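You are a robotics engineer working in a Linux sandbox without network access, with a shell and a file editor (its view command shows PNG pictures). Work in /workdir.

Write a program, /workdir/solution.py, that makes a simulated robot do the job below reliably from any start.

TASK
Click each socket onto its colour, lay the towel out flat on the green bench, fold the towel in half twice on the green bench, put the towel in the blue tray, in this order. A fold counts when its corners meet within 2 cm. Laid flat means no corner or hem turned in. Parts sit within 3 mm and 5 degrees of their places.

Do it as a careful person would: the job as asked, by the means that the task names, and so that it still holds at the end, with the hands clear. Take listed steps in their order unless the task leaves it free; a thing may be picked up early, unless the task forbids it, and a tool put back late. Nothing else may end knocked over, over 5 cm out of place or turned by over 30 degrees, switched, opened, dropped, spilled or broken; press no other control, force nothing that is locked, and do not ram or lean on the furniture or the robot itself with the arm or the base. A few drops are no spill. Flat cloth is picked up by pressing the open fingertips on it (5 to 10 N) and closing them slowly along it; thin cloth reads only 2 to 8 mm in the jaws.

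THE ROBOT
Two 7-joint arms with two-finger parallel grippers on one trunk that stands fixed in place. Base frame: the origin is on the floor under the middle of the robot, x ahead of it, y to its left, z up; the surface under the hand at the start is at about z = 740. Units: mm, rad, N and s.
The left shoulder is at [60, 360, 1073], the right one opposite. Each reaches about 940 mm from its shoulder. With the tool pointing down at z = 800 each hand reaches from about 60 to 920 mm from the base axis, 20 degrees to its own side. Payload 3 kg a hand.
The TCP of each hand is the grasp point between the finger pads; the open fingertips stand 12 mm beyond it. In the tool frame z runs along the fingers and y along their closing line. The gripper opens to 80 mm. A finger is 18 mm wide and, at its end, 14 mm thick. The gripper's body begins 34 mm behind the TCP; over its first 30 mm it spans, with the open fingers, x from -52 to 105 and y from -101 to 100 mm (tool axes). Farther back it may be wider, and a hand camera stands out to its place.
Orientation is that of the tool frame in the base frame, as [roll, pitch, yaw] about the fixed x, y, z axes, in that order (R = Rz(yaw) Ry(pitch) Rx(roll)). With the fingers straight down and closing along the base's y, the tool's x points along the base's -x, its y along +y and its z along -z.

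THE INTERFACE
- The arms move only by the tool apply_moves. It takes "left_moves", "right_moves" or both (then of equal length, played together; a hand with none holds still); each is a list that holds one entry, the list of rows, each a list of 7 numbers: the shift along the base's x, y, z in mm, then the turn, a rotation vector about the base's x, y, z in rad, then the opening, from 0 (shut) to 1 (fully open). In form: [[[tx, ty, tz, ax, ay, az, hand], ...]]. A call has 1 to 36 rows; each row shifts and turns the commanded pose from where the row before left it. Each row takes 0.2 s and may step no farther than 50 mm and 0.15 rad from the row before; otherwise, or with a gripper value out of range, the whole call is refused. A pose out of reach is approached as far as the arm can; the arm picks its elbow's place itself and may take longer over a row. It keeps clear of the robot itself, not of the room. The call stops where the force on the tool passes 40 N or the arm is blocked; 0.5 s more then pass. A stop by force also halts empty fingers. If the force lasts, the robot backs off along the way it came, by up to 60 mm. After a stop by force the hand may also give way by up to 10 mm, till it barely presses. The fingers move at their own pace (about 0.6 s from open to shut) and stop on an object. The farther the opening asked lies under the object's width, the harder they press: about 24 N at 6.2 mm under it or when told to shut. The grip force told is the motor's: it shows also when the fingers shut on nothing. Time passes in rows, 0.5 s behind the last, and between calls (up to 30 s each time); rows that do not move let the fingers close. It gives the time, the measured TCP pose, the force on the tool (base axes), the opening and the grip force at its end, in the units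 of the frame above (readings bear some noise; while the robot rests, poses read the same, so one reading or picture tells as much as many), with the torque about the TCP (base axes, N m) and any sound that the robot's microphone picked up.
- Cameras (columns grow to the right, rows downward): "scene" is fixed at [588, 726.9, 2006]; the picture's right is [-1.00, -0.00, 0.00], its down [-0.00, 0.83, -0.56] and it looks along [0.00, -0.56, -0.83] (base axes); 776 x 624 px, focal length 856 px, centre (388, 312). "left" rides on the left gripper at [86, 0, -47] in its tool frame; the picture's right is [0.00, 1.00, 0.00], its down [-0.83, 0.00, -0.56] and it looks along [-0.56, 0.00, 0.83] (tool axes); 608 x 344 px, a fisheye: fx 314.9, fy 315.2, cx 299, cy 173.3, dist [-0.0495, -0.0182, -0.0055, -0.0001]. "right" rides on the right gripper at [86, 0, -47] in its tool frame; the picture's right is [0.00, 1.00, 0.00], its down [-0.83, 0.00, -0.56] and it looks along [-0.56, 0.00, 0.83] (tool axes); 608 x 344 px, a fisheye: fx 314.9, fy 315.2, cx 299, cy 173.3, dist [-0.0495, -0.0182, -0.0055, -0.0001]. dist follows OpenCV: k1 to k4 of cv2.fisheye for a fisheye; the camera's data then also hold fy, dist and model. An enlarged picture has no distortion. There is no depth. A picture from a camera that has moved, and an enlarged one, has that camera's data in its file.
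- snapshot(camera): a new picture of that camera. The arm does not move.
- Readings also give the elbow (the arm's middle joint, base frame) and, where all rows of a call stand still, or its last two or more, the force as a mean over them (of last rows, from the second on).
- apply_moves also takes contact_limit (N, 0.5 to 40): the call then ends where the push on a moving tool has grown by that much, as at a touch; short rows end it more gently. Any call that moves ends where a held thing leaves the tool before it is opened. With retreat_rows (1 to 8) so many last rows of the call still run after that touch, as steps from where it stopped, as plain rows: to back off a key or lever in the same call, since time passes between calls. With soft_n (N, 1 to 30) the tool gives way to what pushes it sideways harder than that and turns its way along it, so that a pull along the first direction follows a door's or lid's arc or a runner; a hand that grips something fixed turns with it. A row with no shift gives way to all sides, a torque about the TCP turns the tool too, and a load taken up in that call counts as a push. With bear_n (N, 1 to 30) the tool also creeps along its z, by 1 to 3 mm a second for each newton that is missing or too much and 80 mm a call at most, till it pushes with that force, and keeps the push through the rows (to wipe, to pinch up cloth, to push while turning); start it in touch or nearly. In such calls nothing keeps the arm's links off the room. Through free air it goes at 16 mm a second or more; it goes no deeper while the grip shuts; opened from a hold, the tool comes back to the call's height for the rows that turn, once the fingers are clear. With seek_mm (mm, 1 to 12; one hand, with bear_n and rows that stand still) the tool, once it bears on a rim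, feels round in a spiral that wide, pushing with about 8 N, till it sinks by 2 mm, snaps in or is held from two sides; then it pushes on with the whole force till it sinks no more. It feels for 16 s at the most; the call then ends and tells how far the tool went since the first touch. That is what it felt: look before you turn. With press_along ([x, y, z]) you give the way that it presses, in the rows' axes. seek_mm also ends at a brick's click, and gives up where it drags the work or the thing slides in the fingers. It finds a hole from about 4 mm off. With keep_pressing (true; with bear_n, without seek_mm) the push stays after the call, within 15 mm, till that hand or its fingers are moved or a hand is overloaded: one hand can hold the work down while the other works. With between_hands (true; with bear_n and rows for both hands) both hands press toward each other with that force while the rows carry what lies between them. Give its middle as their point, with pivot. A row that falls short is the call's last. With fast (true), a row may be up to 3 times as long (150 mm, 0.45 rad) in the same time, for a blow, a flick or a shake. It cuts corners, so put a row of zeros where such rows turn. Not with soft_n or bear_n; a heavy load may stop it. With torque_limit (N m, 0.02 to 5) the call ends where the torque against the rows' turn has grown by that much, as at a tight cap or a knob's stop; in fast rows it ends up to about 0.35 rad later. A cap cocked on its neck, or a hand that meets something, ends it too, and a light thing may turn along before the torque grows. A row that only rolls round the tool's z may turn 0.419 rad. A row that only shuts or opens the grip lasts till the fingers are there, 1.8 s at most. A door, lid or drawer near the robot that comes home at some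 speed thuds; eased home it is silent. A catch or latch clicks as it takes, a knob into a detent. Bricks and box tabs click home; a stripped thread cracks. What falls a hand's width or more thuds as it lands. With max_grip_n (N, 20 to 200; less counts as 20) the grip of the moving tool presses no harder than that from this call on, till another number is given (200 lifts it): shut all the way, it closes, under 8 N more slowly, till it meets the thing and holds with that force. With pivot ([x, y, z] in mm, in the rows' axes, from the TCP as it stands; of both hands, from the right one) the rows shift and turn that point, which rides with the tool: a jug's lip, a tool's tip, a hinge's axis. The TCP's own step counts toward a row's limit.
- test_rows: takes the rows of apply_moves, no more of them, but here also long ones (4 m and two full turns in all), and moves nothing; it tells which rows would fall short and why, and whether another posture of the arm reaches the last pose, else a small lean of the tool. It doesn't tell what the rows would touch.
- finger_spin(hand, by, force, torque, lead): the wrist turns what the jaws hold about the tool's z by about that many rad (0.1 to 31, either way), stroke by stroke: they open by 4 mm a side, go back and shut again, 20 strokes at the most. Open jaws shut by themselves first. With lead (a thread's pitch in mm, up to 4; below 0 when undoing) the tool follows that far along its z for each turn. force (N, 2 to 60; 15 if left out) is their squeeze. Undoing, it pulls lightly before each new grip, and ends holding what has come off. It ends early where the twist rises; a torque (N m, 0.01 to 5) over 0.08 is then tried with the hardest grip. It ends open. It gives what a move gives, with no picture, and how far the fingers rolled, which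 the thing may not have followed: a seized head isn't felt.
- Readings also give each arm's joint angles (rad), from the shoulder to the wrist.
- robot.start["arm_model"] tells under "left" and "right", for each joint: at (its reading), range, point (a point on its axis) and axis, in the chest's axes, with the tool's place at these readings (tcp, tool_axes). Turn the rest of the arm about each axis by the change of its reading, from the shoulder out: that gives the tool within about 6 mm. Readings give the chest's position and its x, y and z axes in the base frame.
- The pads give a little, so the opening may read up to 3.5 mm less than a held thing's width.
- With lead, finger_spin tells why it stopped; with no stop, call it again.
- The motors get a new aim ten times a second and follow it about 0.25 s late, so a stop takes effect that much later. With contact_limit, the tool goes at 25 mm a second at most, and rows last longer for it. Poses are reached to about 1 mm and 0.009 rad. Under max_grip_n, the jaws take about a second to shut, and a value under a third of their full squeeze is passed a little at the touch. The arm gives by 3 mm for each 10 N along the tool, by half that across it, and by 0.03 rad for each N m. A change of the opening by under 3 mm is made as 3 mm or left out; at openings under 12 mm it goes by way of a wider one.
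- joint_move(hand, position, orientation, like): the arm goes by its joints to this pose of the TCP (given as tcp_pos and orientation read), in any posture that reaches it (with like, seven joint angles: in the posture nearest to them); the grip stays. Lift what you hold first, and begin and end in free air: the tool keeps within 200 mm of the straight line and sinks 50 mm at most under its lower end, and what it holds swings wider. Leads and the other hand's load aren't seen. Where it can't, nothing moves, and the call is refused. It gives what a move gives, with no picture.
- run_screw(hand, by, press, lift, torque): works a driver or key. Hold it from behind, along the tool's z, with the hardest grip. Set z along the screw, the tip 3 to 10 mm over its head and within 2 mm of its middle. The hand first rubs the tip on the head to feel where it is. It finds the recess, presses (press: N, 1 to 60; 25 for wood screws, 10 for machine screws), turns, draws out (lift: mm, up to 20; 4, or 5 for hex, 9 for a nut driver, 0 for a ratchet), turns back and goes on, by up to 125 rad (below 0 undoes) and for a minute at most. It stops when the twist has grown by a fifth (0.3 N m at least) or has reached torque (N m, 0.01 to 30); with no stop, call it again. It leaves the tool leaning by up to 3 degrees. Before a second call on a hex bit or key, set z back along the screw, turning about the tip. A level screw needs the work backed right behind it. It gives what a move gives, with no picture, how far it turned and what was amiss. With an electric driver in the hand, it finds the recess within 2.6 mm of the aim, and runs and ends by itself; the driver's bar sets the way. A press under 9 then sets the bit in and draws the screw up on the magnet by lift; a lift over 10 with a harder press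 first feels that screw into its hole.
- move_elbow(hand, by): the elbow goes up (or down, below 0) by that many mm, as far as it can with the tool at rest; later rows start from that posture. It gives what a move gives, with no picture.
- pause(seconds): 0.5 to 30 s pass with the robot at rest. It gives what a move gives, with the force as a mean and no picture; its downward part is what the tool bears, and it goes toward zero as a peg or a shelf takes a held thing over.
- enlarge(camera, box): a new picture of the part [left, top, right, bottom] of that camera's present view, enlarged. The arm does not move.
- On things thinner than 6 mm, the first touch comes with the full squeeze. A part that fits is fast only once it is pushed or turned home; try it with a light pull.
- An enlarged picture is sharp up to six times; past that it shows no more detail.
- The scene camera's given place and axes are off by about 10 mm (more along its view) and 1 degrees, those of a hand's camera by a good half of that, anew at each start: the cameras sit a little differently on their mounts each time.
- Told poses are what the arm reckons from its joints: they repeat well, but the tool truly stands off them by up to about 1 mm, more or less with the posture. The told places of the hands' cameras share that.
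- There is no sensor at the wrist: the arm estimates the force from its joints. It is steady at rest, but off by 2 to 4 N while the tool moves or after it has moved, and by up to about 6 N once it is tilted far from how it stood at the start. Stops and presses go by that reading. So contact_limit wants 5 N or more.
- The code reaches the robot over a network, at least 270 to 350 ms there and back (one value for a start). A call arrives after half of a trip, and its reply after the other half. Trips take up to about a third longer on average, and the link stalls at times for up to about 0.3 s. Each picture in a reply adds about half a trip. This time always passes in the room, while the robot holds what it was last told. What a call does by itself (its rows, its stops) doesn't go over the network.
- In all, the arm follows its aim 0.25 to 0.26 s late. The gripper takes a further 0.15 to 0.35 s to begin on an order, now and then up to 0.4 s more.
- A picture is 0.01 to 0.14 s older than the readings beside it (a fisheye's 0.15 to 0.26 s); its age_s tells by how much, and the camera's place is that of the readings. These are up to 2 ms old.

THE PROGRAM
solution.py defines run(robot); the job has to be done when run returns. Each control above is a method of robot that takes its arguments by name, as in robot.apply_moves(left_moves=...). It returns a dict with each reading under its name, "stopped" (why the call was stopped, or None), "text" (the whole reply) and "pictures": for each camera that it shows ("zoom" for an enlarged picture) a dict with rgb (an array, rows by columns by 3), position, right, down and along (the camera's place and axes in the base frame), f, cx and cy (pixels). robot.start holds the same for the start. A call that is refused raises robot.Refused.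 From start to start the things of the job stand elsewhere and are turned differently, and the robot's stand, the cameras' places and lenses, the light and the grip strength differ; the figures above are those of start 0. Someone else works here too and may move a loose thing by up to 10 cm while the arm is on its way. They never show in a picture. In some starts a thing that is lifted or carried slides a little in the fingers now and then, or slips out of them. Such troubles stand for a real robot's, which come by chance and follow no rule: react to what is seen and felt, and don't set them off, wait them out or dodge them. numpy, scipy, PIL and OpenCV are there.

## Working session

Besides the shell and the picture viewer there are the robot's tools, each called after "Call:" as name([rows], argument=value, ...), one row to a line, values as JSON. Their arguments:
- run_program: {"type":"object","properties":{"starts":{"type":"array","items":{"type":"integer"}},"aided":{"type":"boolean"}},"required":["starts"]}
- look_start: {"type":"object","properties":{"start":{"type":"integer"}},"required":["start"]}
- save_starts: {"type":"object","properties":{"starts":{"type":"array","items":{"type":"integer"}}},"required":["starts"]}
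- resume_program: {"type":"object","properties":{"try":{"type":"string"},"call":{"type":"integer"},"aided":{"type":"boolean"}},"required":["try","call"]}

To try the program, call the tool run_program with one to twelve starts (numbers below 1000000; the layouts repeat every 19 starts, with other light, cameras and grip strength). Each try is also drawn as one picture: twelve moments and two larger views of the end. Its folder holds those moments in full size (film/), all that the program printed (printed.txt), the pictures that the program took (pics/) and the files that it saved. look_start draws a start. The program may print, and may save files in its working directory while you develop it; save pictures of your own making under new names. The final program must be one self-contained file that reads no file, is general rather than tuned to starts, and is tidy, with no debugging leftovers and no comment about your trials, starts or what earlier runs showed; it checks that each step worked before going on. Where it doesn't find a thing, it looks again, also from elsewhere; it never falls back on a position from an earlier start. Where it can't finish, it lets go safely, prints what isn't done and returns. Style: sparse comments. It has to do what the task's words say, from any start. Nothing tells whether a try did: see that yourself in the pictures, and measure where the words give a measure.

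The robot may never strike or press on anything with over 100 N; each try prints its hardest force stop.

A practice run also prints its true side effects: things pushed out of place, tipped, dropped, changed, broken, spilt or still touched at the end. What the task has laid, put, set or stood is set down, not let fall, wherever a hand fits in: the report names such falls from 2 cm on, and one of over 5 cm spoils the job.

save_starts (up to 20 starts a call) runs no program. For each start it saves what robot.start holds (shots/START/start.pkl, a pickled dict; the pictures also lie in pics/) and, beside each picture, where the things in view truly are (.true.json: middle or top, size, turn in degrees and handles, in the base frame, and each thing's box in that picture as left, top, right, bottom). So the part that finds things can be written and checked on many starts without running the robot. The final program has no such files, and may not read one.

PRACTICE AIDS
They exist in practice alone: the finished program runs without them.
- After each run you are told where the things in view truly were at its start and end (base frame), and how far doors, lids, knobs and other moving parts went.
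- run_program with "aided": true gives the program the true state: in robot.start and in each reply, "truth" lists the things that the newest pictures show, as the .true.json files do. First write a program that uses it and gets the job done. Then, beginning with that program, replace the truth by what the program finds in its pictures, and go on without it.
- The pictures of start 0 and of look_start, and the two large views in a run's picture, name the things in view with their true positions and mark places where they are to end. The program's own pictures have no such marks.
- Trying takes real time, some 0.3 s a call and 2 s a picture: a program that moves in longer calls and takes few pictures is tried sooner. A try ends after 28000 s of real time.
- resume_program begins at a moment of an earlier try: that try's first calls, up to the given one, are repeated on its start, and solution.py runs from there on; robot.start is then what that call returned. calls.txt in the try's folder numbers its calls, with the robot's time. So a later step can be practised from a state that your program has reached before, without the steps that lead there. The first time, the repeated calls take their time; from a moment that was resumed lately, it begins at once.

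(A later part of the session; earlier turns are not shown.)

```bash
cd /workdir; head -c 29000 src/80_towel_job.py
```

```text
# ---------------------------------------------------------------- spreading and folding the towel

TOUCH = BENCH + 14
HOVER = BENCH + 75
HANG = BENCH + 385
FOLD_HANG = BENCH + 205
HELD, HELD_DOUBLE, HELD_FOURFOLD = (0.8, 20), (3.3, 9), (6, 11.5)
PINCH, WIDE_PINCH, SPINE_PINCH, SCOOP = 42, 52, 56, 78
ARCH_TRIES = (6, 2)
INSET, TENT = 15, 64
ROUNDS, ATTEMPTS = 30, 8
FIRST_LAY, SECOND_LAY = way(np.radians(235)), way(np.radians(-50))


def arc_course(centre, lay):
    """Points and headings along which a hanging fold is laid down round a centre."""
    start = centre - 121 * lay
    return [(at(start, FOLD_HANG), heading(lay))] + [
        (at(start + 196 * lay * np.sin(t) ** 1.18, TOUCH + 13 + 157 * max(np.cos(t), 0) ** 1.18), heading(lay))
        for t in np.linspace(0, np.pi / 2, 11)]


def edge_course(start, lay):
    """The same for a fold that is first drawn in over the bench's edge, which keeps its ends from turning under."""
    low, turn = BENCH + 140, heading(lay)
    bend = [start + [115, 0] + 126 * np.array([np.sin(abs(a)), np.sign(a) * (1 - np.cos(a))]) for a in np.linspace(0, turn, 6)]
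    return ([(at(start, FOLD_HANG), 0), (at(start, low), 0)]
            + [(at(xy, low - 15 * t), t * turn) for xy, t in zip(bend, np.linspace(0, 1, 6))]
            + [(at(bend[-1] + 150 * lay, TOUCH + 13), turn)])


def lay_path(end, ahead, height=HANG):
    """The way along which the hanging towel is drawn down, so that its hem trails and it has no slack."""
    knee = at(end - 315 * ahead, height - 50)
    return [at(end - 425 * ahead, height), *np.linspace(knee, at(end, TOUCH + 13), 6)]


def ease(station):
    return {hand: eased(hand, *pose) for hand, pose in station.items()}


class TowelJob:
    """A station is a dict of (position, axes) for the hands at work."""

    def __init__(self, arms, rail, board):
        self.arms, self.tray = arms, Tray(arms)
        self.left_out = [rail.outline(10), board.outline(10)]
        self.left_limit = np.r_[rail.outline(), board.outline()][:, 1].min()
        sockets = [Socket(c, rail.seat(c), rail.up).hull(2) for c in range(8)]
        self.fixtures = np.concatenate(sockets + [np.linspace(rail.hull()[:4], rail.hull()[4:], 40).reshape(-1, 3),
                                                  board.rim(BOARD)])
        self.near_edge = 315.0
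        self.slack = 0.0
        self.tried = []
        self.chance = np.random.default_rng(0)

    @property
    def middle(self):
        return np.array([max(self.near_edge + 212, 540), self.left_limit - 262])

    def run(self):
        self.make_room()
        for attempt in range(ATTEMPTS):
            self.slack = max(attempt - 2, 0)
            try:
                return self.put_in_tray(self.fold_again(self.fold_once(self.lay_flat(afresh=attempt > 0))))
            except Trouble as trouble:
                note("TROUBLE", trouble)
                self.let_go()
                if attempt == ATTEMPTS - 1:
                    raise

    # -- looking

    def make_room(self):
        """Measures the bench, and slides the tray aside and square to it."""
        views = self.views_round(self.middle, 480)
        grid = Grid([100, self.left_limit - 480], [700, self.left_limit - 30], 2.0)
        maps = [view.flatten(grid, BENCH) for view in views]
        top = np.all([(np.maximum(bench_likeness(rgb), cloth_evidence(rgb)) > 0.4) | (free < 0.9) for rgb, free in maps], axis=0)
        self.near_edge = grid.xy[np.cumsum(top.mean(1) - 0.35).argmin(), 0, 0] + 2
        self.left_out.append(Rectangle((self.near_edge - 495, 0), 0, (500, 1500)).outline())
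        note("bench", self.near_edge, self.left_limit)
        self.clear_tray((520, self.left_limit - 520))

    def clear_tray(self, xy):
        self.arms.park("left")
        self.tray.find(xy)
        place = self.tray.place
        shift = np.array([self.middle[0] + 20, min(self.left_limit - 645, place.middle[1])]) - place.middle
        if abs(shift[0]) > 60 or shift[1] < -15 or abs(place.angle) > 0.15:
            self.tray.slide(shift, -place.angle)

    def views_round(self, middle, radius):
        arms, views = self.arms, []
        for far in HANDS:
            goals = {}
            for hand in HANDS:
                p, axes = arms.viewpoint(hand, at(middle, BENCH), -SIDE[hand] * (2.36 if hand == far else 0.9), 0, 500)
                goals[hand] = [(at(arms.tcp(hand), max(arms.tcp(hand)[2], BENCH + 120)),), (p, axes, 80)]
            arms.move(goals)
            views += [arms.look(hand, at(middle, BENCH), radius) for hand in HANDS]
        for hand in HANDS:
            arms.straighten(hand)
        return views

    def survey(self):
        for shift, radius in (((0, 0), 350), ((0, -150), 520), ((60, 150), 520)):
            views = self.views_round(self.middle + shift, radius)
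            if self.tray.has_strayed(views, Grid(self.middle - 240, self.middle + 240, 4.0)):
                note("STRAYED")
                self.clear_tray(self.tray.place.middle)
                views = self.views_round(self.middle + shift, radius)
            towel = Towel(views, self.middle + shift, self.left_out)
            note("STATE", towel.share, truth(self, towel), *([towel.lengths, towel.gaps, towel.astray, towel.curls] if towel.share > 0.05 else []))
            if towel.share > 0.1:
                return towel
        raise Trouble("the towel was not found")

    # -- planning

    def possible(self, *stations, opening=50):
        """Whether the arms can take these stations, clear of each other and of the things about."""
        obstacles = np.r_[self.fixtures, self.tray.place.rim(RIM)] + 8 * UP
        for station in stations:
            for hand, (p, axes) in station.items():
                if (not in_reach(hand, p, axes) or wrist_angle(hand, p, lean_and_yaw(hand, p, axes)[3])[1] > 2.6
                        or p[2] < HOVER and min(clearance(p + 8 * UP, axes, o, obstacles) for o in (0, opening / 2, opening)) < 7):
                    return False
            if len(station) == 2 and arms_apart(station) < (25 if station["left"][0][2] < HOVER else 15):
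                return False
        return True

    def pressing(self, hand, xy, yaw, opening, pitch=0.0):
        """A pose with both fingertips on the cloth, leaning about their line if the arm needs it; or None."""
        poses = ((at(xy, TOUCH + 9 * abs(pitch + lean)), tool(yaw, pitch + lean)) for lean in (0, 0.12, -0.12, 0.25, -0.25))
        return next((pose for pose in poses if self.possible({hand: pose}, opening=opening)), None)

    def within_bounds(self, corners, overhang=0.0):
        rim = np.linspace(corners, np.roll(corners, 1, 0), 12).reshape(-1, 2)
        return (corners[:, 0].min() > self.near_edge + 5 - overhang and corners[:, 1].max() < self.left_limit - 8
                and self.tray.place.outside(rim).min() > 5)

    # -- handling cloth

    def follow(self, *stations, step=45.0, **options):
        return self.arms.move({hand: [station[hand] for station in stations] for hand in stations[0]}, step, **options)

    def holding(self, widths=HELD):
        return [hand for hand in HANDS if self.arms.opening[hand] < 1 and widths[0] < self.arms.width(hand) < widths[1]]

    def carry(self, *stations, step=25.0):
        for _ in range(3):
            stopped = self.follow(*map(ease, stations), step=step)
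            if len(self.holding()) < len(stations[0]):
                raise Trouble("the towel slipped out of the fingers")
            misses = [max(norm(self.arms.tcp(hand) - p) for hand, (p, _) in station.items()) for station in stations]
            if stopped or misses[-1] < 25:
                break
            stations = stations[int(np.argmin(misses)):]
        if stopped or misses[-1] >= 25:
            raise Trouble("a hand did not get through with the towel")

    def hover(self, station, opening):
        """Brings the hands over a station, each from its own side; a hand that is not needed keeps away."""
        arms, goals = self.arms, {}
        for hand in HANDS:
            here, side = arms.tcp(hand), SIDE[hand]
            p, axes = station.get(hand, (at((400, 560 * side), 0), tool()))
            wide = at((p[0], side * max(side * p[1], side * self.middle[1] + 200)), BENCH + (150 if hand in station else 330))
            if len(station) == 1 and hand in station and norm(here[:2] - p[:2]) < 400 and here[2] < BENCH + 200:
                wide = at((here + p) / 2, HOVER + 30)
            goals[hand] = [(at(here, max(here[2], HOVER + 30)),), (*eased(hand, wide, axes), opening),
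                           eased(hand, at(p, HOVER) if hand in station else wide, axes)]
        arms.travel(goals)

    def touch(self, station, opening):
        self.arms.travel({hand: [(p + 12 * UP, axes, opening)] for hand, (p, axes) in station.items()}, step=25)
        self.arms.move({hand: (p + UP,) for hand, (p, _) in station.items()}, step=5, contact_limit=9)

    def withdraw(self, hands):
        arms = self.arms
        apart = np.array([0, 50.0, 0]) * (len(hands) == 2)
        high = {hand: at(arms.tcp(hand), max(arms.tcp(hand)[2], HOVER + 15)) for hand in hands}
        arms.move({hand: [eased(hand, q, arms.pose(hand)[1]) for q in (p, p + SIDE[hand] * apart + 20 * UP)]
                   for hand, p in high.items()}, step=30)

    def pinch(self, station, opening, tries=3, widths=HELD):
        """Closes fingertips that touch the cloth; a hand that gets no proper pleat tries wider."""
        arms = self.arms
        for more in range(tries):
            wide = min(opening + 8 * more, 80)
            if more:
                for hand in set(station) & set(self.holding()):
                    arms.grip([hand], np.arange(12, opening - 8, 8))
                arms.move({hand: [(at(p, TOUCH + 20),), (None, None, wide), ()] for hand, (p, _) in station.items()})
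                self.touch(station, wide)
            arms.grip(station, [wide, *np.arange(wide, 0, -8), 0, 0, 0], bear_n=7 + more)
            self.tighten(station)
            note("pinched", [arms.width(hand) for hand in station])
            station = {hand: pose for hand, pose in station.items() if hand not in self.holding(widths)}
            if not station:
                return
        raise Trouble("the fingers missed the towel")

    def tighten(self, hands):
        """Fingers that close slowly on cloth may stop before they press; those are shut anew."""
        for openings, limit in (([0] * 4, 60), ([13, 0, 0], 200)):
            slack = [hand for hand in hands if self.arms.now[hand + "_grip_force"] < 12]
            if slack:
                self.arms.grip(slack, openings, max_grip_n=limit)

    def release(self, hands, ahead, stroke=False):
        """Opens the fingers and takes them up, out of the pleat's way; or first strokes a hem that lies back on top."""
        self.arms.grip(hands, [30])
        poses = {hand: self.arms.pose(hand) for hand in hands}
        shifts = [at(40 * ahead, -6)] if stroke else [at(12 * ahead, 12), at(25 * ahead, 45)]
        self.follow(*(ease({hand: (p + shift, axes) for hand, (p, axes) in poses.items()}) for shift in shifts), step=12)
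        self.withdraw(hands)

    def let_go(self):
        """Gets the hands empty and clear after a mishap, laying down what they hold."""
        arms, hands = self.arms, self.holding()
        if len(hands) == 1 and arms.tcp(hands[0])[2] > HOVER:
            try:
                return self.lay_by_one(hands[0])
            except Trouble:
                hands = self.holding()
        if hands:
            inward = max(self.middle[0] - min(arms.tcp(hand)[0] for hand in hands), 0)
            arms.move({hand: [(arms.tcp(hand) + [inward, 0, 30],), (at(arms.tcp(hand) + [inward, 0, 0], HOVER),)] for hand in hands})
            arms.move({hand: (at(arms.tcp(hand), TOUCH + 10),) for hand in hands}, step=5, contact_limit=9)
        arms.grip(HANDS, [40])
        self.withdraw(HANDS)

    # -- laying it flat

    def lay_flat(self, afresh=False):
        sweeps, stretches, shares, curl_allowed = 0, 0, [0.0] * 2 * afresh, 14.0
        for _ in range(ROUNDS):
            towel = self.survey()
            shares.append(towel.share)
            placed = self.within_bounds(towel.corners) and np.abs(towel.middle - self.middle).max() < 45 and not afresh
            open_out = placed and towel.is_oblong(0, TOWEL - 15, TOWEL - 15, 30, 70) and towel.astray.max() < 12
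            flaps = np.flatnonzero(towel.gaps > (14 if sweeps else 11))
            short = np.flatnonzero(towel.lengths < TOWEL - (11 if stretches else 8))
            afresh = False
            if open_out and not len(flaps) and not len(short):
                # The far right corner ends at the bottom, where the other layers hold it down.
                if (np.roll(towel.curls, -towel.facing([-1, 0])) - [0, 0, 7, 0]).max() < curl_allowed:
                    return towel
                curl_allowed += 3
            try:
                if open_out and len(flaps) and sweeps < 2:
                    sweeps += 1
                    for k in flaps:
                        self.sweep(towel, k)
                elif open_out and len(short) and not len(flaps) and stretches < 2:
                    stretches += 1
                    for k in short:
                        self.stretch(towel, k)
                elif towel.outline[:, 0].min() < self.near_edge + 12:
                    self.drag(towel, np.array([80.0, 0]))
                else:
                    tangled = len(shares) > 2 and max(shares[-3:]) < 0.6
                    sweeps, stretches, shares = 0, 0, [] if tangled else shares
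                    self.spread(towel, tangled)
            except Trouble as trouble:
                note("TROUBLE", trouble)
                self.let_go()
        raise Trouble("the towel would not lie flat")

    def abreast(self, x, z, span, axes):
        return {hand: (np.array([x, self.middle[1] + SIDE[hand] * span / 2, z]), axes[hand]) for hand in HANDS}

    def hem_grasps(self, hand, tip, run):
        """Poses that scoop up the hem beside a tip, each with the way out; a pinch would crease a corner for good."""
        xy, out = tip.beside(run)
        poses = (self.pressing(hand, xy - INSET * out, heading(out) + turn, PINCH + 8) for turn in (np.pi / 2, -np.pi / 2))
        return [(*pose, out) for pose in poses if pose]

    def plan_spread(self, towel, tips, beside):
        """How to take two tips, one to a hand: the stations from the pinch till it hangs, and the way along x that its top faces away from."""
        line = tips["left"].xy - tips["right"].xy
        lay = 1 if (towel.middle - tips["right"].xy) @ across(line) > 0 else -1
        plans = []
        for grasps in product(*(self.hem_grasps(hand, tip, -lay * SIDE[hand] * beside) for hand, tip in tips.items())):
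            middle, half = (grasps[0][0] + grasps[1][0]) / 2, (grasps[0][0] - grasps[1][0]) / 2
            swing, shrink = wrap(np.pi / 2 - heading(half)), max(norm(half) - 12, 105) / norm(half) - 1
            stations, strains = [{} for _ in range(7)], []
            for hand, (p, axes, out) in zip(HANDS, grasps):
                yaw = lean_and_yaw(hand, p, axes)[3]
                turn = swing + np.clip(wrap(heading([lay, 0]) - heading(out) - swing), -1.2, 1.2)
                final, strain = wrist_angle(hand, self.middle + [0, 150 * SIDE[hand]], yaw + turn)
                strains.append(strain + abs(final - yaw - turn))
                for station, t in zip(stations, np.linspace(0, 1, 7)):
                    station[hand] = (at(middle + t * (at(self.middle, 0) - middle), TOUCH + (HANG - TOUCH) * np.sqrt(t))
                                     + SIDE[hand] * (1 + t * shrink) * rot(t * swing * UP) @ half, tool(yaw + t * turn))
                stations[0][hand] = (p, axes)
            if max(strains) < 2.4 and self.possible(stations[0], *map(ease, stations[1:]), opening=PINCH):
                plans.append((max(strains), stations))
        return plans and (min(plans, key=lambda plan: plan[0])[1], lay)

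    def spread(self, towel, tangled):
        """Takes the towel by what seem to be neighbouring corners, or else by one tip, and lays it down afresh."""
        tips = towel.tips()
        in_vain = [xy for share, xy in self.tried[-10:] if abs(share - towel.share) < 0.04]
        worth = {tip: np.sqrt(tip.crisp) + 0.15 * self.chance.random() - 0.35 * sum(norm(tip.xy - xy) < 50 for xy in in_vain)
                 for tip in tips}

        def merit(pair):
            line = pair[0].xy - pair[1].xy
            length = norm(line)
            return worth[pair[0]] + worth[pair[1]] + (length / 350 if length < TOWEL + 18 else 0) + 0.15 * line[1] / length

        pairs = [pair for pair in permutations(tips, 2) if norm(pair[0].xy - pair[1].xy) > 170 and (pair[0].xy - pair[1].xy)[1] > -90]
        pairs = sorted(pairs, key=merit, reverse=True)[:0 if tangled else 6]
        nearly_flat = towel.share > 0.85 and towel.is_oblong(0, TOWEL, TOWEL, 60, 60)
        if nearly_flat and (towel.share > 0.96 or len(in_vain) < 4):
            near = towel.facing([-1, 0])
            pairs.insert(0, (towel.corner_tip(near), towel.corner_tip(near + 1)))
        for pair in pairs:
            plan = self.plan_spread(towel, dict(zip(HANDS, pair)), 70 if nearly_flat else 42)
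            if plan:
                note("## spread", plan[1], [(t.xy, t.crisp, label(self, t)) for t in pair])
                self.tried += [(towel.share, tip.xy) for tip in pair]
                return self.lay_by_two(*plan)
        for tip in sorted(tips, key=worth.get, reverse=True):
            for hand, run in product(sorted(HANDS, key=lambda h: -SIDE[h] * tip.xy[1]), (42, -42)):
                for p, axes, _ in self.hem_grasps(hand, tip, run):
                    note("## by one", hand, tip.xy, tip.crisp, label(self, tip))
                    self.tried.append((towel.share, tip.xy))
                    self.hover({hand: (p, axes)}, PINCH)
                    self.touch({hand: (p, axes)}, PINCH)
                    self.pinch({hand: (p, axes)}, PINCH)
                    return self.lay_by_one(hand)
        self.drag(towel, self.middle - towel.middle)

    def lay_by_two(self, stations, lay):
        """Lifts the towel by two places, pulls it taut and draws it onto the bench.

        If it seems to hang by one hem, it is drawn in over the bench's edge, which keeps the other from turning under.
        """
        arms = self.arms
        self.hover(stations[0], PINCH)
        self.touch(stations[0], PINCH)
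        self.pinch(stations[0], PINCH, tries=2)
        self.carry({hand: (p + 30 * UP, axes) for hand, (p, axes) in stations[0].items()}, *stations[1:], step=40)
        axes = {hand: pose[1] for hand, pose in stations[-1].items()}
        taut = self.follow(self.abreast(self.middle[0], HANG, 400, axes), step=4, contact_limit=5)
        span = norm(arms.tcp("left") - arms.tcp("right")) - (12 if taut else 0)
        note("taut", span, [arms.width(hand) for hand in HANDS])
        ahead = np.array([1.0 if span < 335 else lay, 0])
        if span < 335:
            start, end = self.near_edge - 32, self.middle[0] + 170
            path = [(start, HANG), *np.linspace((start, HANG - 100), (end, TOUCH + 13), 7)]
        else:
            path = [p[::2] for p in lay_path(self.middle + 165 * ahead, ahead)]
        self.carry(*(self.abreast(x, z, span, axes) for x, z in path))
        self.release(HANDS, ahead, stroke=ahead[0] != lay)

    def lay_by_one(self, hand):
        arms = self.arms
        arms.park(other_hand(hand))
        for ahead in map(way, SIDE[hand] * np.radians([127, 145, 165, 20])):
            down = [{hand: (p, tool())} for p in lay_path(self.middle + 235 * ahead, ahead, HANG + 70)]
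            if self.possible(*map(ease, down)):
                break
        here, axes = arms.pose(hand)
        self.carry({hand: (at(here, max(here[2], BENCH + 300)), tool(lean_and_yaw(hand, here, axes)[3]))}, *down, step=35)
        self.release([hand], ahead)

    def drag(self, towel, shift):
        """Presses on the towel, well forward on the line that its rear end is to follow, and slides it."""
        ahead = unit(shift)
        rear = towel.outline[towel.outline @ ahead < (towel.outline @ ahead).min() + 10].mean(0)
        spots = towel.grid.xy[cv2.erode(np.uint8(towel.mask), disc(14)) > 0][::97]
        for xy in spots[np.argsort(2 * np.abs((spots - rear) @ across(ahead)) - np.minimum((spots - rear) @ ahead, 300))]:
            for hand, turn in product(sorted(HANDS, key=lambda h: -SIDE[h] * xy[1]), (0, np.pi)):
                end = self.pressing(hand, xy + shift, heading(shift) + turn, 30)
                station = end and {hand: (at(xy, end[0][2]), end[1])}
                if end and self.possible(station, opening=30):
                    note("## drag", hand, xy, shift)
                    self.hover(station, 30)
                    self.touch(station, 30)
                    return self.rub({hand: shift})
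        raise Trouble("the towel is out of reach")

    def rub(self, shifts):
        """Presses the touching fingertips on the cloth and shifts them along the bench."""
        count = int(max(map(norm, shifts.values())) / 10) + 3
        self.arms.play({hand: [[*share * shift, 0, 0, 0, 0, self.arms.opening[hand] / 80] for share in [0, 0] + [1 / count] * count]
                        for hand, shift in shifts.items()}, bear_n=5)
        self.withdraw(shifts)

    def stretch(self, towel, k):
        """Presses near both ends of a side and draws them apart, which pulls out a ridge."""
        ends = towel.corners[[k, (k + 1) % 4]]
        outs = unit(ends - ends[::-1])
        pull = (TOWEL + 2 - towel.lengths[k]) / 2 + 5
        for inside, order, *turns in product((70, 120, 170, 220), ((0, 1), (1, 0)), (np.pi, 0), (np.pi, 0)):
            station = {hand: self.pressing(hand, ends[n] - inside * towel.normals[k] - 20 * outs[n], heading(outs[n]) + turn, 50)
                       for hand, n, turn in zip(HANDS, order, turns)}
            if None not in station.values() and station["left"][0][1] > station["right"][0][1] - 60 and arms_apart(station) > 45:
                note("## stretch", k, inside, towel.lengths[k])
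                self.hover(station, 50)
                self.touch(station, 50)
                return self.rub({hand: pull * outs[n] for hand, n in zip(HANDS, order)})

    def sweep(self, towel, k):
        """Strokes a corner outward with one hand while the other holds the towel down."""
        arms, corner = self.arms, towel.corners[k]
        out = unit(towel.normals[k] + towel.normals[k - 1])
        for hand, turn, aside in product(sorted(HANDS, key=lambda h: -SIDE[h] * out[1]), (0, np.pi), (0, 1, 2)):
            other = other_hand(hand)
            start, end = (self.pressing(hand, corner - inside * out, heading(out) + turn, 10) for inside in (2 * towel.gaps[k] + 25, 8))
            spot = towel.middle - 40 * out + [0, 60 * aside * SIDE[other]]
            anchor = self.pressing(other, spot, 0, 10)
            if start and end and anchor and self.possible({hand: (start[0], end[1]), other: anchor}, {hand: end, other: anchor}, opening=10):
                break
        else:
            return
        note("## sweep", hand, corner, towel.gaps[k])
        station = {hand: (at(start[0], end[0][2]), end[1]), other: anchor}
        self.hover(station, 0)
        self.touch(station, 0)
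        arms.grip([other], [0] * 3, bear_n=10, keep_pressing=True)
        arms.grip([hand], [0] * 2, bear_n=3)
        z = arms.tcp(hand)[2] + 2
        arms.move({hand: [(at(arms.tcp(hand), z),), (at(end[0], z),)]}, step=6)
        arms.grip([hand], [0] * 6, bear_n=8)
        self.withdraw(HANDS)

    # -- folding

    def fold_stations(self, station, facing, course):
        """The stations that lift the cloth by its middle line, so that the halves hang together, and take it along a course.

        The half that looks toward facing comes to lie beneath, with the fold ahead.
        """
        if None in station.values():
            raise Trouble("the towel lies out of reach")
        middle = sum(p for p, _ in station.values())[:2] / 2
        course = [(p, wrap(angle - heading(facing))) for p, angle in course]
        swing = [(at(middle + t * (course[0][0][:2] - middle), FOLD_HANG), t * course[0][1]) for t in np.linspace(0, 1, 8)]
        stations = [{hand: (point + rot(turn * UP) @ at(p[:2] - middle + 2 * unit(p[:2] - middle), 0), rot(turn * UP) @ axes)
                     for hand, (p, axes) in station.items()} for point, turn in swing + course[1:]]
        if not self.possible(station, *map(ease, stations[::2] + stations[-1:])):
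            raise Trouble("the towel lies where it cannot be folded")
        return stations

    def reach_unmoved(self, towel, station, opening):
        """Brings the hands over a station; tells whether the towel still lies there as it did."""
        self.hover(station, opening)
        if all(towel.still_at(self.arms.look(hand, at(p, CLOTH), 60), p[:2]) for hand, (p, _) in station.items()):
            return True
        note("MOVED")
        self.withdraw(station)
        return False

    def on_hem(self, hand, towel, side, inside, lean=0.0):
        """A pose that pinches a pleat square to a side, at its middle."""
        out = towel.normals[side % 4]
        return self.pressing(hand, towel.on_side(side) - inside * out, heading(-out), 60, -lean)

    def fold_once(self, towel):
        for _ in range(3):
            near = towel.facing([-1, 0])
            station = {hand: self.on_hem(hand, towel, near - SIDE[hand], 11) for hand in HANDS}
            centre = np.array([max(self.near_edge + 222, 490), self.left_limit - 240])
            stations = self.fold_stations(station, towel.normals[near], arc_course(centre, FIRST_LAY))
            note("## fold 1")
            if self.reach_unmoved(towel, station, WIDE_PINCH):
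                self.touch(station, WIDE_PINCH)
                self.pinch(station, WIDE_PINCH)
                self.carry(*stations[:8])
                self.carry(*stations[8:], step=20)
                self.release(HANDS, FIRST_LAY)
                strip = self.survey()
                if not strip.is_oblong(strip.facing(FIRST_LAY), TOWEL + 1, TOWEL / 2, 13, 13):
                    raise Trouble("the first fold is not neat")
                return strip
            towel = self.survey()
        raise Trouble("the towel does not lie still")

    def take_both_layers(self, station, out):
        """Lifts the strip's spine till both open hems arch up together, then closes on the arch clear of the bench."""
        arms, spine, hem = self.arms, {"right": station["right"]}, station["left"][0]
        self.touch(spine, SPINE_PINCH)
        self.pinch(spine, SPINE_PINCH, widths=HELD_DOUBLE)
        p, axes = station["right"]
        self.carry({"right": (p + at(11 * out, TENT), rot(at(-0.05 * across(out), 0)) @ axes)}, step=15)
        for above in ARCH_TRIES:
            arms.go("left", (at(hem, BENCH + 55), None, 76), (hem + 20 * UP,), (hem + above * UP,), step=15)
            note(arms.look("left", hem, 50).name)
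            arms.grip(["left"], [*np.arange(76, 0, -8), 0, 0, 0])
            self.tighten(["left"])
            note("arch", arms.width("left"), arms.width("right"), above, arms.look("left", hem, 50).name)
            if "left" in self.holding(HELD_DOUBLE):
                return
            arms.grip(["left"], [40, 76])
        raise Trouble("the fingers missed the lower layer")

    def fold_again(self, strip):
        for _ in range(3):
            spine = strip.facing(FIRST_LAY)
            station = {"left": self.on_hem("left", strip, spine + 2, 14, 0.2), "right": self.on_hem("right", strip, spine, 9, 0.06)}
            course = edge_course(np.array([self.near_edge - 38, self.middle[1] + 137]), SECOND_LAY)
            stations = self.fold_stations(station, strip.normals[(spine + 1) % 4], course)
            note("## fold 2")
            if self.reach_unmoved(strip, station, WIDE_PINCH):
                self.take_both_layers(station, strip.normals[(spine + 2) % 4])
                self.carry(*stations[:9])
                note("hangs", [self.arms.width(hand) for hand in HANDS], self.arms.look("scene", at(course[1][0], 800), 200).name, truth(self))
                self.carry(*stations[9:], step=20)
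                self.release(HANDS, SECOND_LAY)
                return self.survey()
            strip = self.survey()
        raise Trouble("the towel does not lie still")

    # -- into the tray

    def scoop(self, station, out):
        """Takes hold of the fold: the inner finger stays put and pins the layers while the outer one sweeps them up to it."""
        arms = self.arms
        self.touch(station, SCOOP)
        gaps = np.r_[[SCOOP] * 3, np.arange(SCOOP - 4, 8, -4), [0] * 4]
        creep = np.r_[0, 0, -np.diff(np.maximum(gaps, 6))
```

```bash
cd /workdir; tail -c +28700 src/80_towel_job.py; cat src/70_cloth.py src/75_tray.py
```

```text
s hold of the fold: the inner finger stays put and pins the layers while the outer one sweeps them up to it."""
        arms = self.arms
        self.touch(station, SCOOP)
        gaps = np.r_[[SCOOP] * 3, np.arange(SCOOP - 4, 8, -4), [0] * 4]
        creep = np.r_[0, 0, -np.diff(np.maximum(gaps, 6))[:-1]] / 2
        arms.play({"right": [[*-c * out, 0, 0, 0, 0, gap / 80] for c, gap in zip(creep, gaps)]}, bear_n=9)
        self.tighten(station)
        note("spine", arms.width("right"))
        if self.holding(HELD_FOURFOLD):
            arms.go("right", (arms.tcp("right") + 8 * UP,), step=8)
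            note("lifted", arms.width("right"))
        if self.holding(HELD_FOURFOLD):
            return True
        arms.grip(station, [12, 30])
        self.withdraw(station)
        return False

    def put_in_tray(self, packet):
        arms, tray = self.arms, self.tray
        for beyond, aside in ((5, 0), (10, 9), (1, -9), (14, 0)):
            if not self.is_neat(packet):
                raise Trouble("the second fold is not neat")
            arms.park("left")
            tray.find(tray.place.middle)
            k = packet.facing(SECOND_LAY)
            out = packet.normals[k]
            axes = rot(at(0.04 * across(out), 0)) @ tool(heading(out) + np.pi / 2)
            station = {"right": (at(packet.on_side(k) - (SCOOP / 2 - beyond) * out + aside * across(out), TOUCH), axes)}
            note("## tow")
            if self.reach_unmoved(packet, station, SCOOP) and self.scoop(station, out):
                self.tow(out)
                return self.check_in_tray()
            packet = self.survey()
        raise Trouble("the folded towel could not be taken")

    def tow(self, out):
        """Tows the folded towel by its fold over the tray's rim, so that it stays flat."""
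        arms, place = self.arms, self.tray.place
        into = min(np.r_[place.axes.T, -place.axes.T], key=lambda axis: axis[1])
        p = arms.tcp("right")
        tail, stations = p[:2] - 90 * out, []
        for q in [p + at(40 * out, 7)] + [at(place.middle + along * into, TOUCH + height)
                                          for along, height in ((-250, 25), (-175, 66), (-80, 66), (10, 42), (40, 14))]:
            for r in np.linspace(p, q, int(norm(q - p) / 20) + 2)[1:]:
                tail = r[:2] + 90 * unit(tail - r[:2])
                stations.append({"right": (r, tool(heading(r[:2] - tail) + np.pi / 2))})
            p = q
        self.carry(*stations)
        arms.grip(["right"], [30])
        arms.rise("right", BENCH + 120)

    def is_neat(self, packet, slack=0.0):
        """Whether the corners meet: a layer that falls short makes another stick out, and a skewed one blunts a corner."""
        slack += self.slack
        return packet.share > 0.2 and packet.is_oblong(0, TOWEL / 2 - 2, TOWEL / 2 - 2, 15 + slack, 12 + slack)

    def check_in_tray(self):
        place = self.tray.place
        packet = Towel([self.tray.overlook(place.middle, yaw, -0.2, 240) for yaw in (0.3, 2.4)], place.middle, z=CLOTH + 5, reach=180)
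        note("IN TRAY", packet.share, truth(self, packet), *([packet.lengths, packet.gaps, packet.astray, place.outside(packet.outline).max()] if packet.share > 0.05 else []))
        if not self.is_neat(packet, 0) or place.outside(packet.outline).max() > 0:
            raise Trouble("the towel does not lie neatly in the tray")

    def return_tray(self):
        if self.tray.place:
            self.arms.park("left")
            self.tray.find(self.tray.place.middle)
            self.tray.slide(-self.tray.moved, -self.tray.turned)
# ---------------------------------------------------------------- seeing the towel

CLOTH = BENCH + 1.5
TOWEL = 372.0


def cloth_evidence(rgb):
    """Positive on the red towel, negative on the green bench and the blue tray."""
    r, g, b = np.moveaxis(rgb, -1, 0)
    red = np.clip((r - np.maximum(g, b)) / (r + g + 12) / 0.08, -1, 1)
    return np.where(red > 0, red * ramp((g - b) / (np.abs(r - b) + 6), 0.45, 0.3), red)


def largest_part(mask):
    outlines = cv2.findContours(np.uint8(mask), cv2.RETR_EXTERNAL, cv2.CHAIN_APPROX_NONE)[0]
    return max(outlines, key=cv2.contourArea)[:, 0] if outlines else np.zeros((1, 2), np.int32)


def even_outline(points):
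    """A closed outline, anticlockwise and smoothed, with a point to each mm."""
    points = gaussian_filter1d(points, 1.5, axis=0, mode="wrap")
    if cv2.contourArea(np.float32(points), True) < 0:
        points = points[::-1]
    points = np.r_[points, points[:1]]
    run = np.r_[0, np.cumsum(np.linalg.norm(np.diff(points, axis=0), axis=1))]
    return np.column_stack([np.interp(np.arange(0, run[-1] + 1e-9), run, points[:, k]) for k in (0, 1)])


class Tip:
    """A place where the towel sticks out; crisp is the chance that it is one of the towel's own corners."""

    def __init__(self, outline, k, crisp):
        self.outline, self.xy, self.crisp = np.roll(outline, -k, 0), outline[k], crisp

    def beside(self, run):
        """The outline's point so far anticlockwise from the tip, and the way out of the towel there."""
        return self.outline[run], -across(unit(self.outline[run + 14] - self.outline[run - 14]))


class Towel:
    """The towel's footprint: what all views agree that it covers."""

    def __init__(self, views, middle, left_out=(), z=CLOTH, reach=400):
        self.grid = grid = Grid(middle - reach, middle + reach, 1.0)
        self.maps = [view.flatten(grid, z) for view in views]
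        self.evidence = np.array([np.where(free > 0.9, cloth_evidence(rgb), 0) for rgb, free in self.maps])
        covered = (self.evidence > 0.5).any(0) & ~(self.evidence < 0).any(0)
        for outline in left_out:
            covered &= ~grid.paint(outline)
        self.outline = even_outline(grid.place(largest_part(cv2.morphologyEx(np.uint8(covered), cv2.MORPH_OPEN, disc(1)))))
        self.mask = grid.paint(self.outline)
        self.share = self.mask.sum() / TOWEL ** 2
        self.middle = grid.xy[self.mask].mean(0)
        if self.share > 0.05:
            self.fit_sides()
            self.measure_lift()

    def measure_lift(self):
        """How far the views differ: along the outline, little at a flat hem; at the corners, as a rough height in mm."""
        disputed = self.grid.xy[(self.evidence > 0.3).any(0) & (self.evidence < -0.3).any(0)]
        self.curls = (np.linalg.norm(self.corners[:, None] - disputed, axis=2) < 35).sum(1) / 40
        along = unit(np.roll(self.outline, -4, 0) - np.roll(self.outline, 4, 0))
        beyond = self.outline[:, None] - across(along.T).T[:, None] * np.arange(0.5, 14)[:, None]
        column, row = np.moveaxis(np.clip(np.round(self.grid.pixel(beyond)).astype(int), 0, len(self.mask) - 1), -1, 0)
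        self.lift = np.sort((self.evidence[:, row, column] > 0).sum(2), axis=0)[-2]

    def fit_sides(self):
        """Fits four straight sides; side k runs anticlockwise from corner k to the next."""
        middle, size, degrees = cv2.minAreaRect(np.float32(self.outline))
        rough = Rectangle(middle, np.radians(degrees), np.array(size) / 2).outline()
        ways = unit(np.roll(rough, -1, 0) - rough)
        self.nearest = np.array([(self.outline - c) @ across(w) for c, w in zip(rough, ways)]).argmin(0)
        lines = []
        for k in range(4):
            points = self.outline[self.nearest == k]
            points = points if len(points) > 20 else np.linspace(rough[k], rough[(k + 1) % 4], 9)
            vx, vy, x, y = cv2.fitLine(np.float32(points), cv2.DIST_L1, 0, 0.01, 0.01).ravel()
            along = np.array([vx, vy]) * np.sign(ways[k] @ [vx, vy])
            lines.append((-across(along), np.array([x, y])) if along @ ways[k] > 0.9 else (-across(ways[k]), rough[k]))
        self.normals = np.array([normal for normal, _ in lines], float)
        offsets = np.array([normal @ point for normal, point in lines])
        self.corners = np.array([np.linalg.solve(self.normals[[k - 1, k]], offsets[[k - 1, k]]) for k in range(4)])
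        self.lengths = np.linalg.norm(np.roll(self.corners, -1, 0) - self.corners, axis=1)
        self.gaps = np.linalg.norm(self.corners[:, None] - self.outline, axis=2).min(1)
        astray = np.abs(self.outline @ self.normals.T - offsets).min(1)
        astray *= (np.linalg.norm(self.outline[:, None] - self.corners, axis=2) > np.clip(1.6 * self.gaps + 10, 45, 110)).all(1)
        self.astray = np.array([astray[self.nearest == k].max(initial=0) for k in range(4)])

    def facing(self, direction):
        """The side that looks most nearly this way."""
        return int((self.normals @ direction).argmax())

    def on_side(self, k):
        """The outline's point at the middle of a side."""
        k %= 4
        aim = (self.corners[k] + self.corners[(k + 1) % 4]) / 2
        near = self.outline[np.argsort(np.linalg.norm(self.outline - aim, axis=1))[:25]]
        return aim + self.normals[k] * np.median((near - aim) @ self.normals[k])

    def is_oblong(self, k, length, breadth, slack, gap):
        """Whether it is a clean rectangle whose side k has this length."""
        return (np.abs(np.roll(self.lengths, -k) - [length, breadth] * 2).max() < slack
                and max(self.gaps.max(), self.astray.max()) < gap)

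    def corner_tip(self, k):
        return Tip(self.outline, int(np.linalg.norm(self.outline - self.corners[k % 4], axis=1).argmin()), 1.0)

    def tips(self):
        def angles(reach):
            ahead, behind = (np.roll(self.outline, n, 0) - self.outline for n in (-reach, reach))
            return (np.arctan2(behind[:, 1], behind[:, 0]) - np.arctan2(ahead[:, 1], ahead[:, 0])) % (2 * np.pi)

        close, angle, wide = angles(8), angles(22), angles(45)
        found = []
        for k in np.flatnonzero((angle == minimum_filter1d(angle, 41, mode="wrap")) & (angle < 2.6)):
            lift = max(self.lift.take(k + side * np.arange(6, 41), mode="wrap").mean() for side in (-1, 1))
            odds = 3.8 - 2.8 * max(close[k] - 1.9, 0) - 1.1 * abs(wide[k] - 1.6) - 1.6 * np.log1p(lift)
            found.append(Tip(self.outline, k, 1 / (1 + np.exp(-odds))))
        return found

    def still_at(self, view, xy):
        """Whether a new picture shows the outline round a place as it was."""
        rgb, free = view.flatten(self.grid, CLOTH)
        seen = (free > 0.9) & (np.linalg.norm(self.grid.xy - xy, axis=2) < 50)
        evidence = cloth_evidence(rgb[seen])
        return np.where(self.mask[seen], evidence < -0.3, evidence > 0.3).sum() < 0.1 * seen.sum() + 50


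# ---------------------------------------------------------------- the tray

TRAY = np.array([130.0, 130.0])
RIM = BENCH + 30


class Tray:
    """The tray, which the right hand slides aside for the towel's sake and later back."""

    def __init__(self, arms):
        self.arms = arms
        self.place = None
        self.moved, self.turned = np.zeros(2), 0.0

    def overlook(self, xy, yaw=0.9, pitch=0.4, radius=520):
        arms = self.arms
        p, axes = arms.viewpoint("right", at(xy, BENCH), yaw, pitch, 430)
        arms.move({"right": [(at(arms.tcp("right"), max(arms.tcp("right")[2], BENCH + 150)),), (p, axes, 80)]})
        return arms.look("right", at(xy, BENCH), radius)

    def find(self, xy):
        for shift in ((0, 0), (0, -200), (200, 0), (0, 300)):
            spot = np.array(xy) + shift
            for _ in range(3):
                view = self.overlook(spot)
                grid = Grid(spot - 420, spot + 420, 3.0)
                rgb, free = view.flatten(grid, RIM)
                place, score = grid.find_rectangle((likeness(rgb, 5) - bench_likeness(rgb)) * free, TRAY,
                                                   np.radians(np.arange(-45, 45, 1.0)))
                note("tray", place.middle, place.angle * 57.3, score)
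                if score < 0.22:
                    break
                if norm(place.middle - spot) < 90 and score > 0.35:
                    self.place = place
                    return view
                spot = place.middle
        raise Trouble("the tray was not found")

    def has_strayed(self, views, grid):
        """Whether the pictures show much of the tray's blue away from its place."""
        maps = [view.flatten(grid, BENCH + 5) for view in views]
        blue = sum(likeness(rgb, 5) * free for rgb, free in maps) / (sum(free for _, free in maps) + 0.3)
        return ((blue > 0.6) & (self.place.outside(grid.xy) > 20)).sum() * grid.cell ** 2 > 3000

    def slide(self, shift, turn):
        """Slides it, then looks how far it went; tries again if that is not near enough."""
        arms = self.arms
        goal = self.moved + shift, self.turned + turn
        for _ in range(4):
            shift, turn, before = goal[0] - self.moved, goal[1] - self.turned, self.place
            if norm(shift) < 15 and abs(turn) < 0.12:
                return
            try:
                held = self.pull(shift, turn)
            except Trouble as trouble:
                note("TROUBLE", trouble)
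                held = False
            arms.grip(["right"], [26])
            arms.rise("right", RIM + 100)
            self.find(before.middle + held * shift)
            arms.straighten("right")
            if held:
                self.moved = self.moved + self.place.middle - before.middle
                self.turned += turn + wrap(4 * (self.place.angle - before.angle - turn)) / 4
        raise Trouble("the tray could not be slid into place")

    def pull(self, shift, turn):
        """Takes the tray by a wall and pulls it along; tells whether the wall was in the fingers."""
        arms, place = self.arms, self.place
        paths = []
        for normal, side in product(np.r_[place.axes.T, -place.axes.T], (1, -1)):
            arm, yaw = at(normal * (TRAY[0] - 2), 0), heading(normal) + side * np.pi / 2
            paths.append([(at(place.middle + t * shift, RIM - 6) + rot(t * t * turn * UP) @ arm, tool(yaw + t * t * turn))
                          for t in np.linspace(0, 1, 6)])
        path = min(paths, key=lambda path: max(abs(skeleton("right", *pose)[1] - 500) / 50
                                               + wrist_angle("right", pose[0], lean_and_yaw("right", *pose)[3])[1] for pose in path))
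        p, axes = path[0]
        arms.go("right", (p + 120 * UP, axes, 26), (p + 30 * UP,))
        if arms.move({"right": (p,)}, step=5, contact_limit=9):
            return False
        arms.grip(["right"], [0] * 3)
        note("wall", arms.width("right"))
        if arms.width("right") < 0.8:
            return False
        arms.move({"right": [(p + UP, axes) for p, axes in path[1:]]}, step=15)
        return True
```

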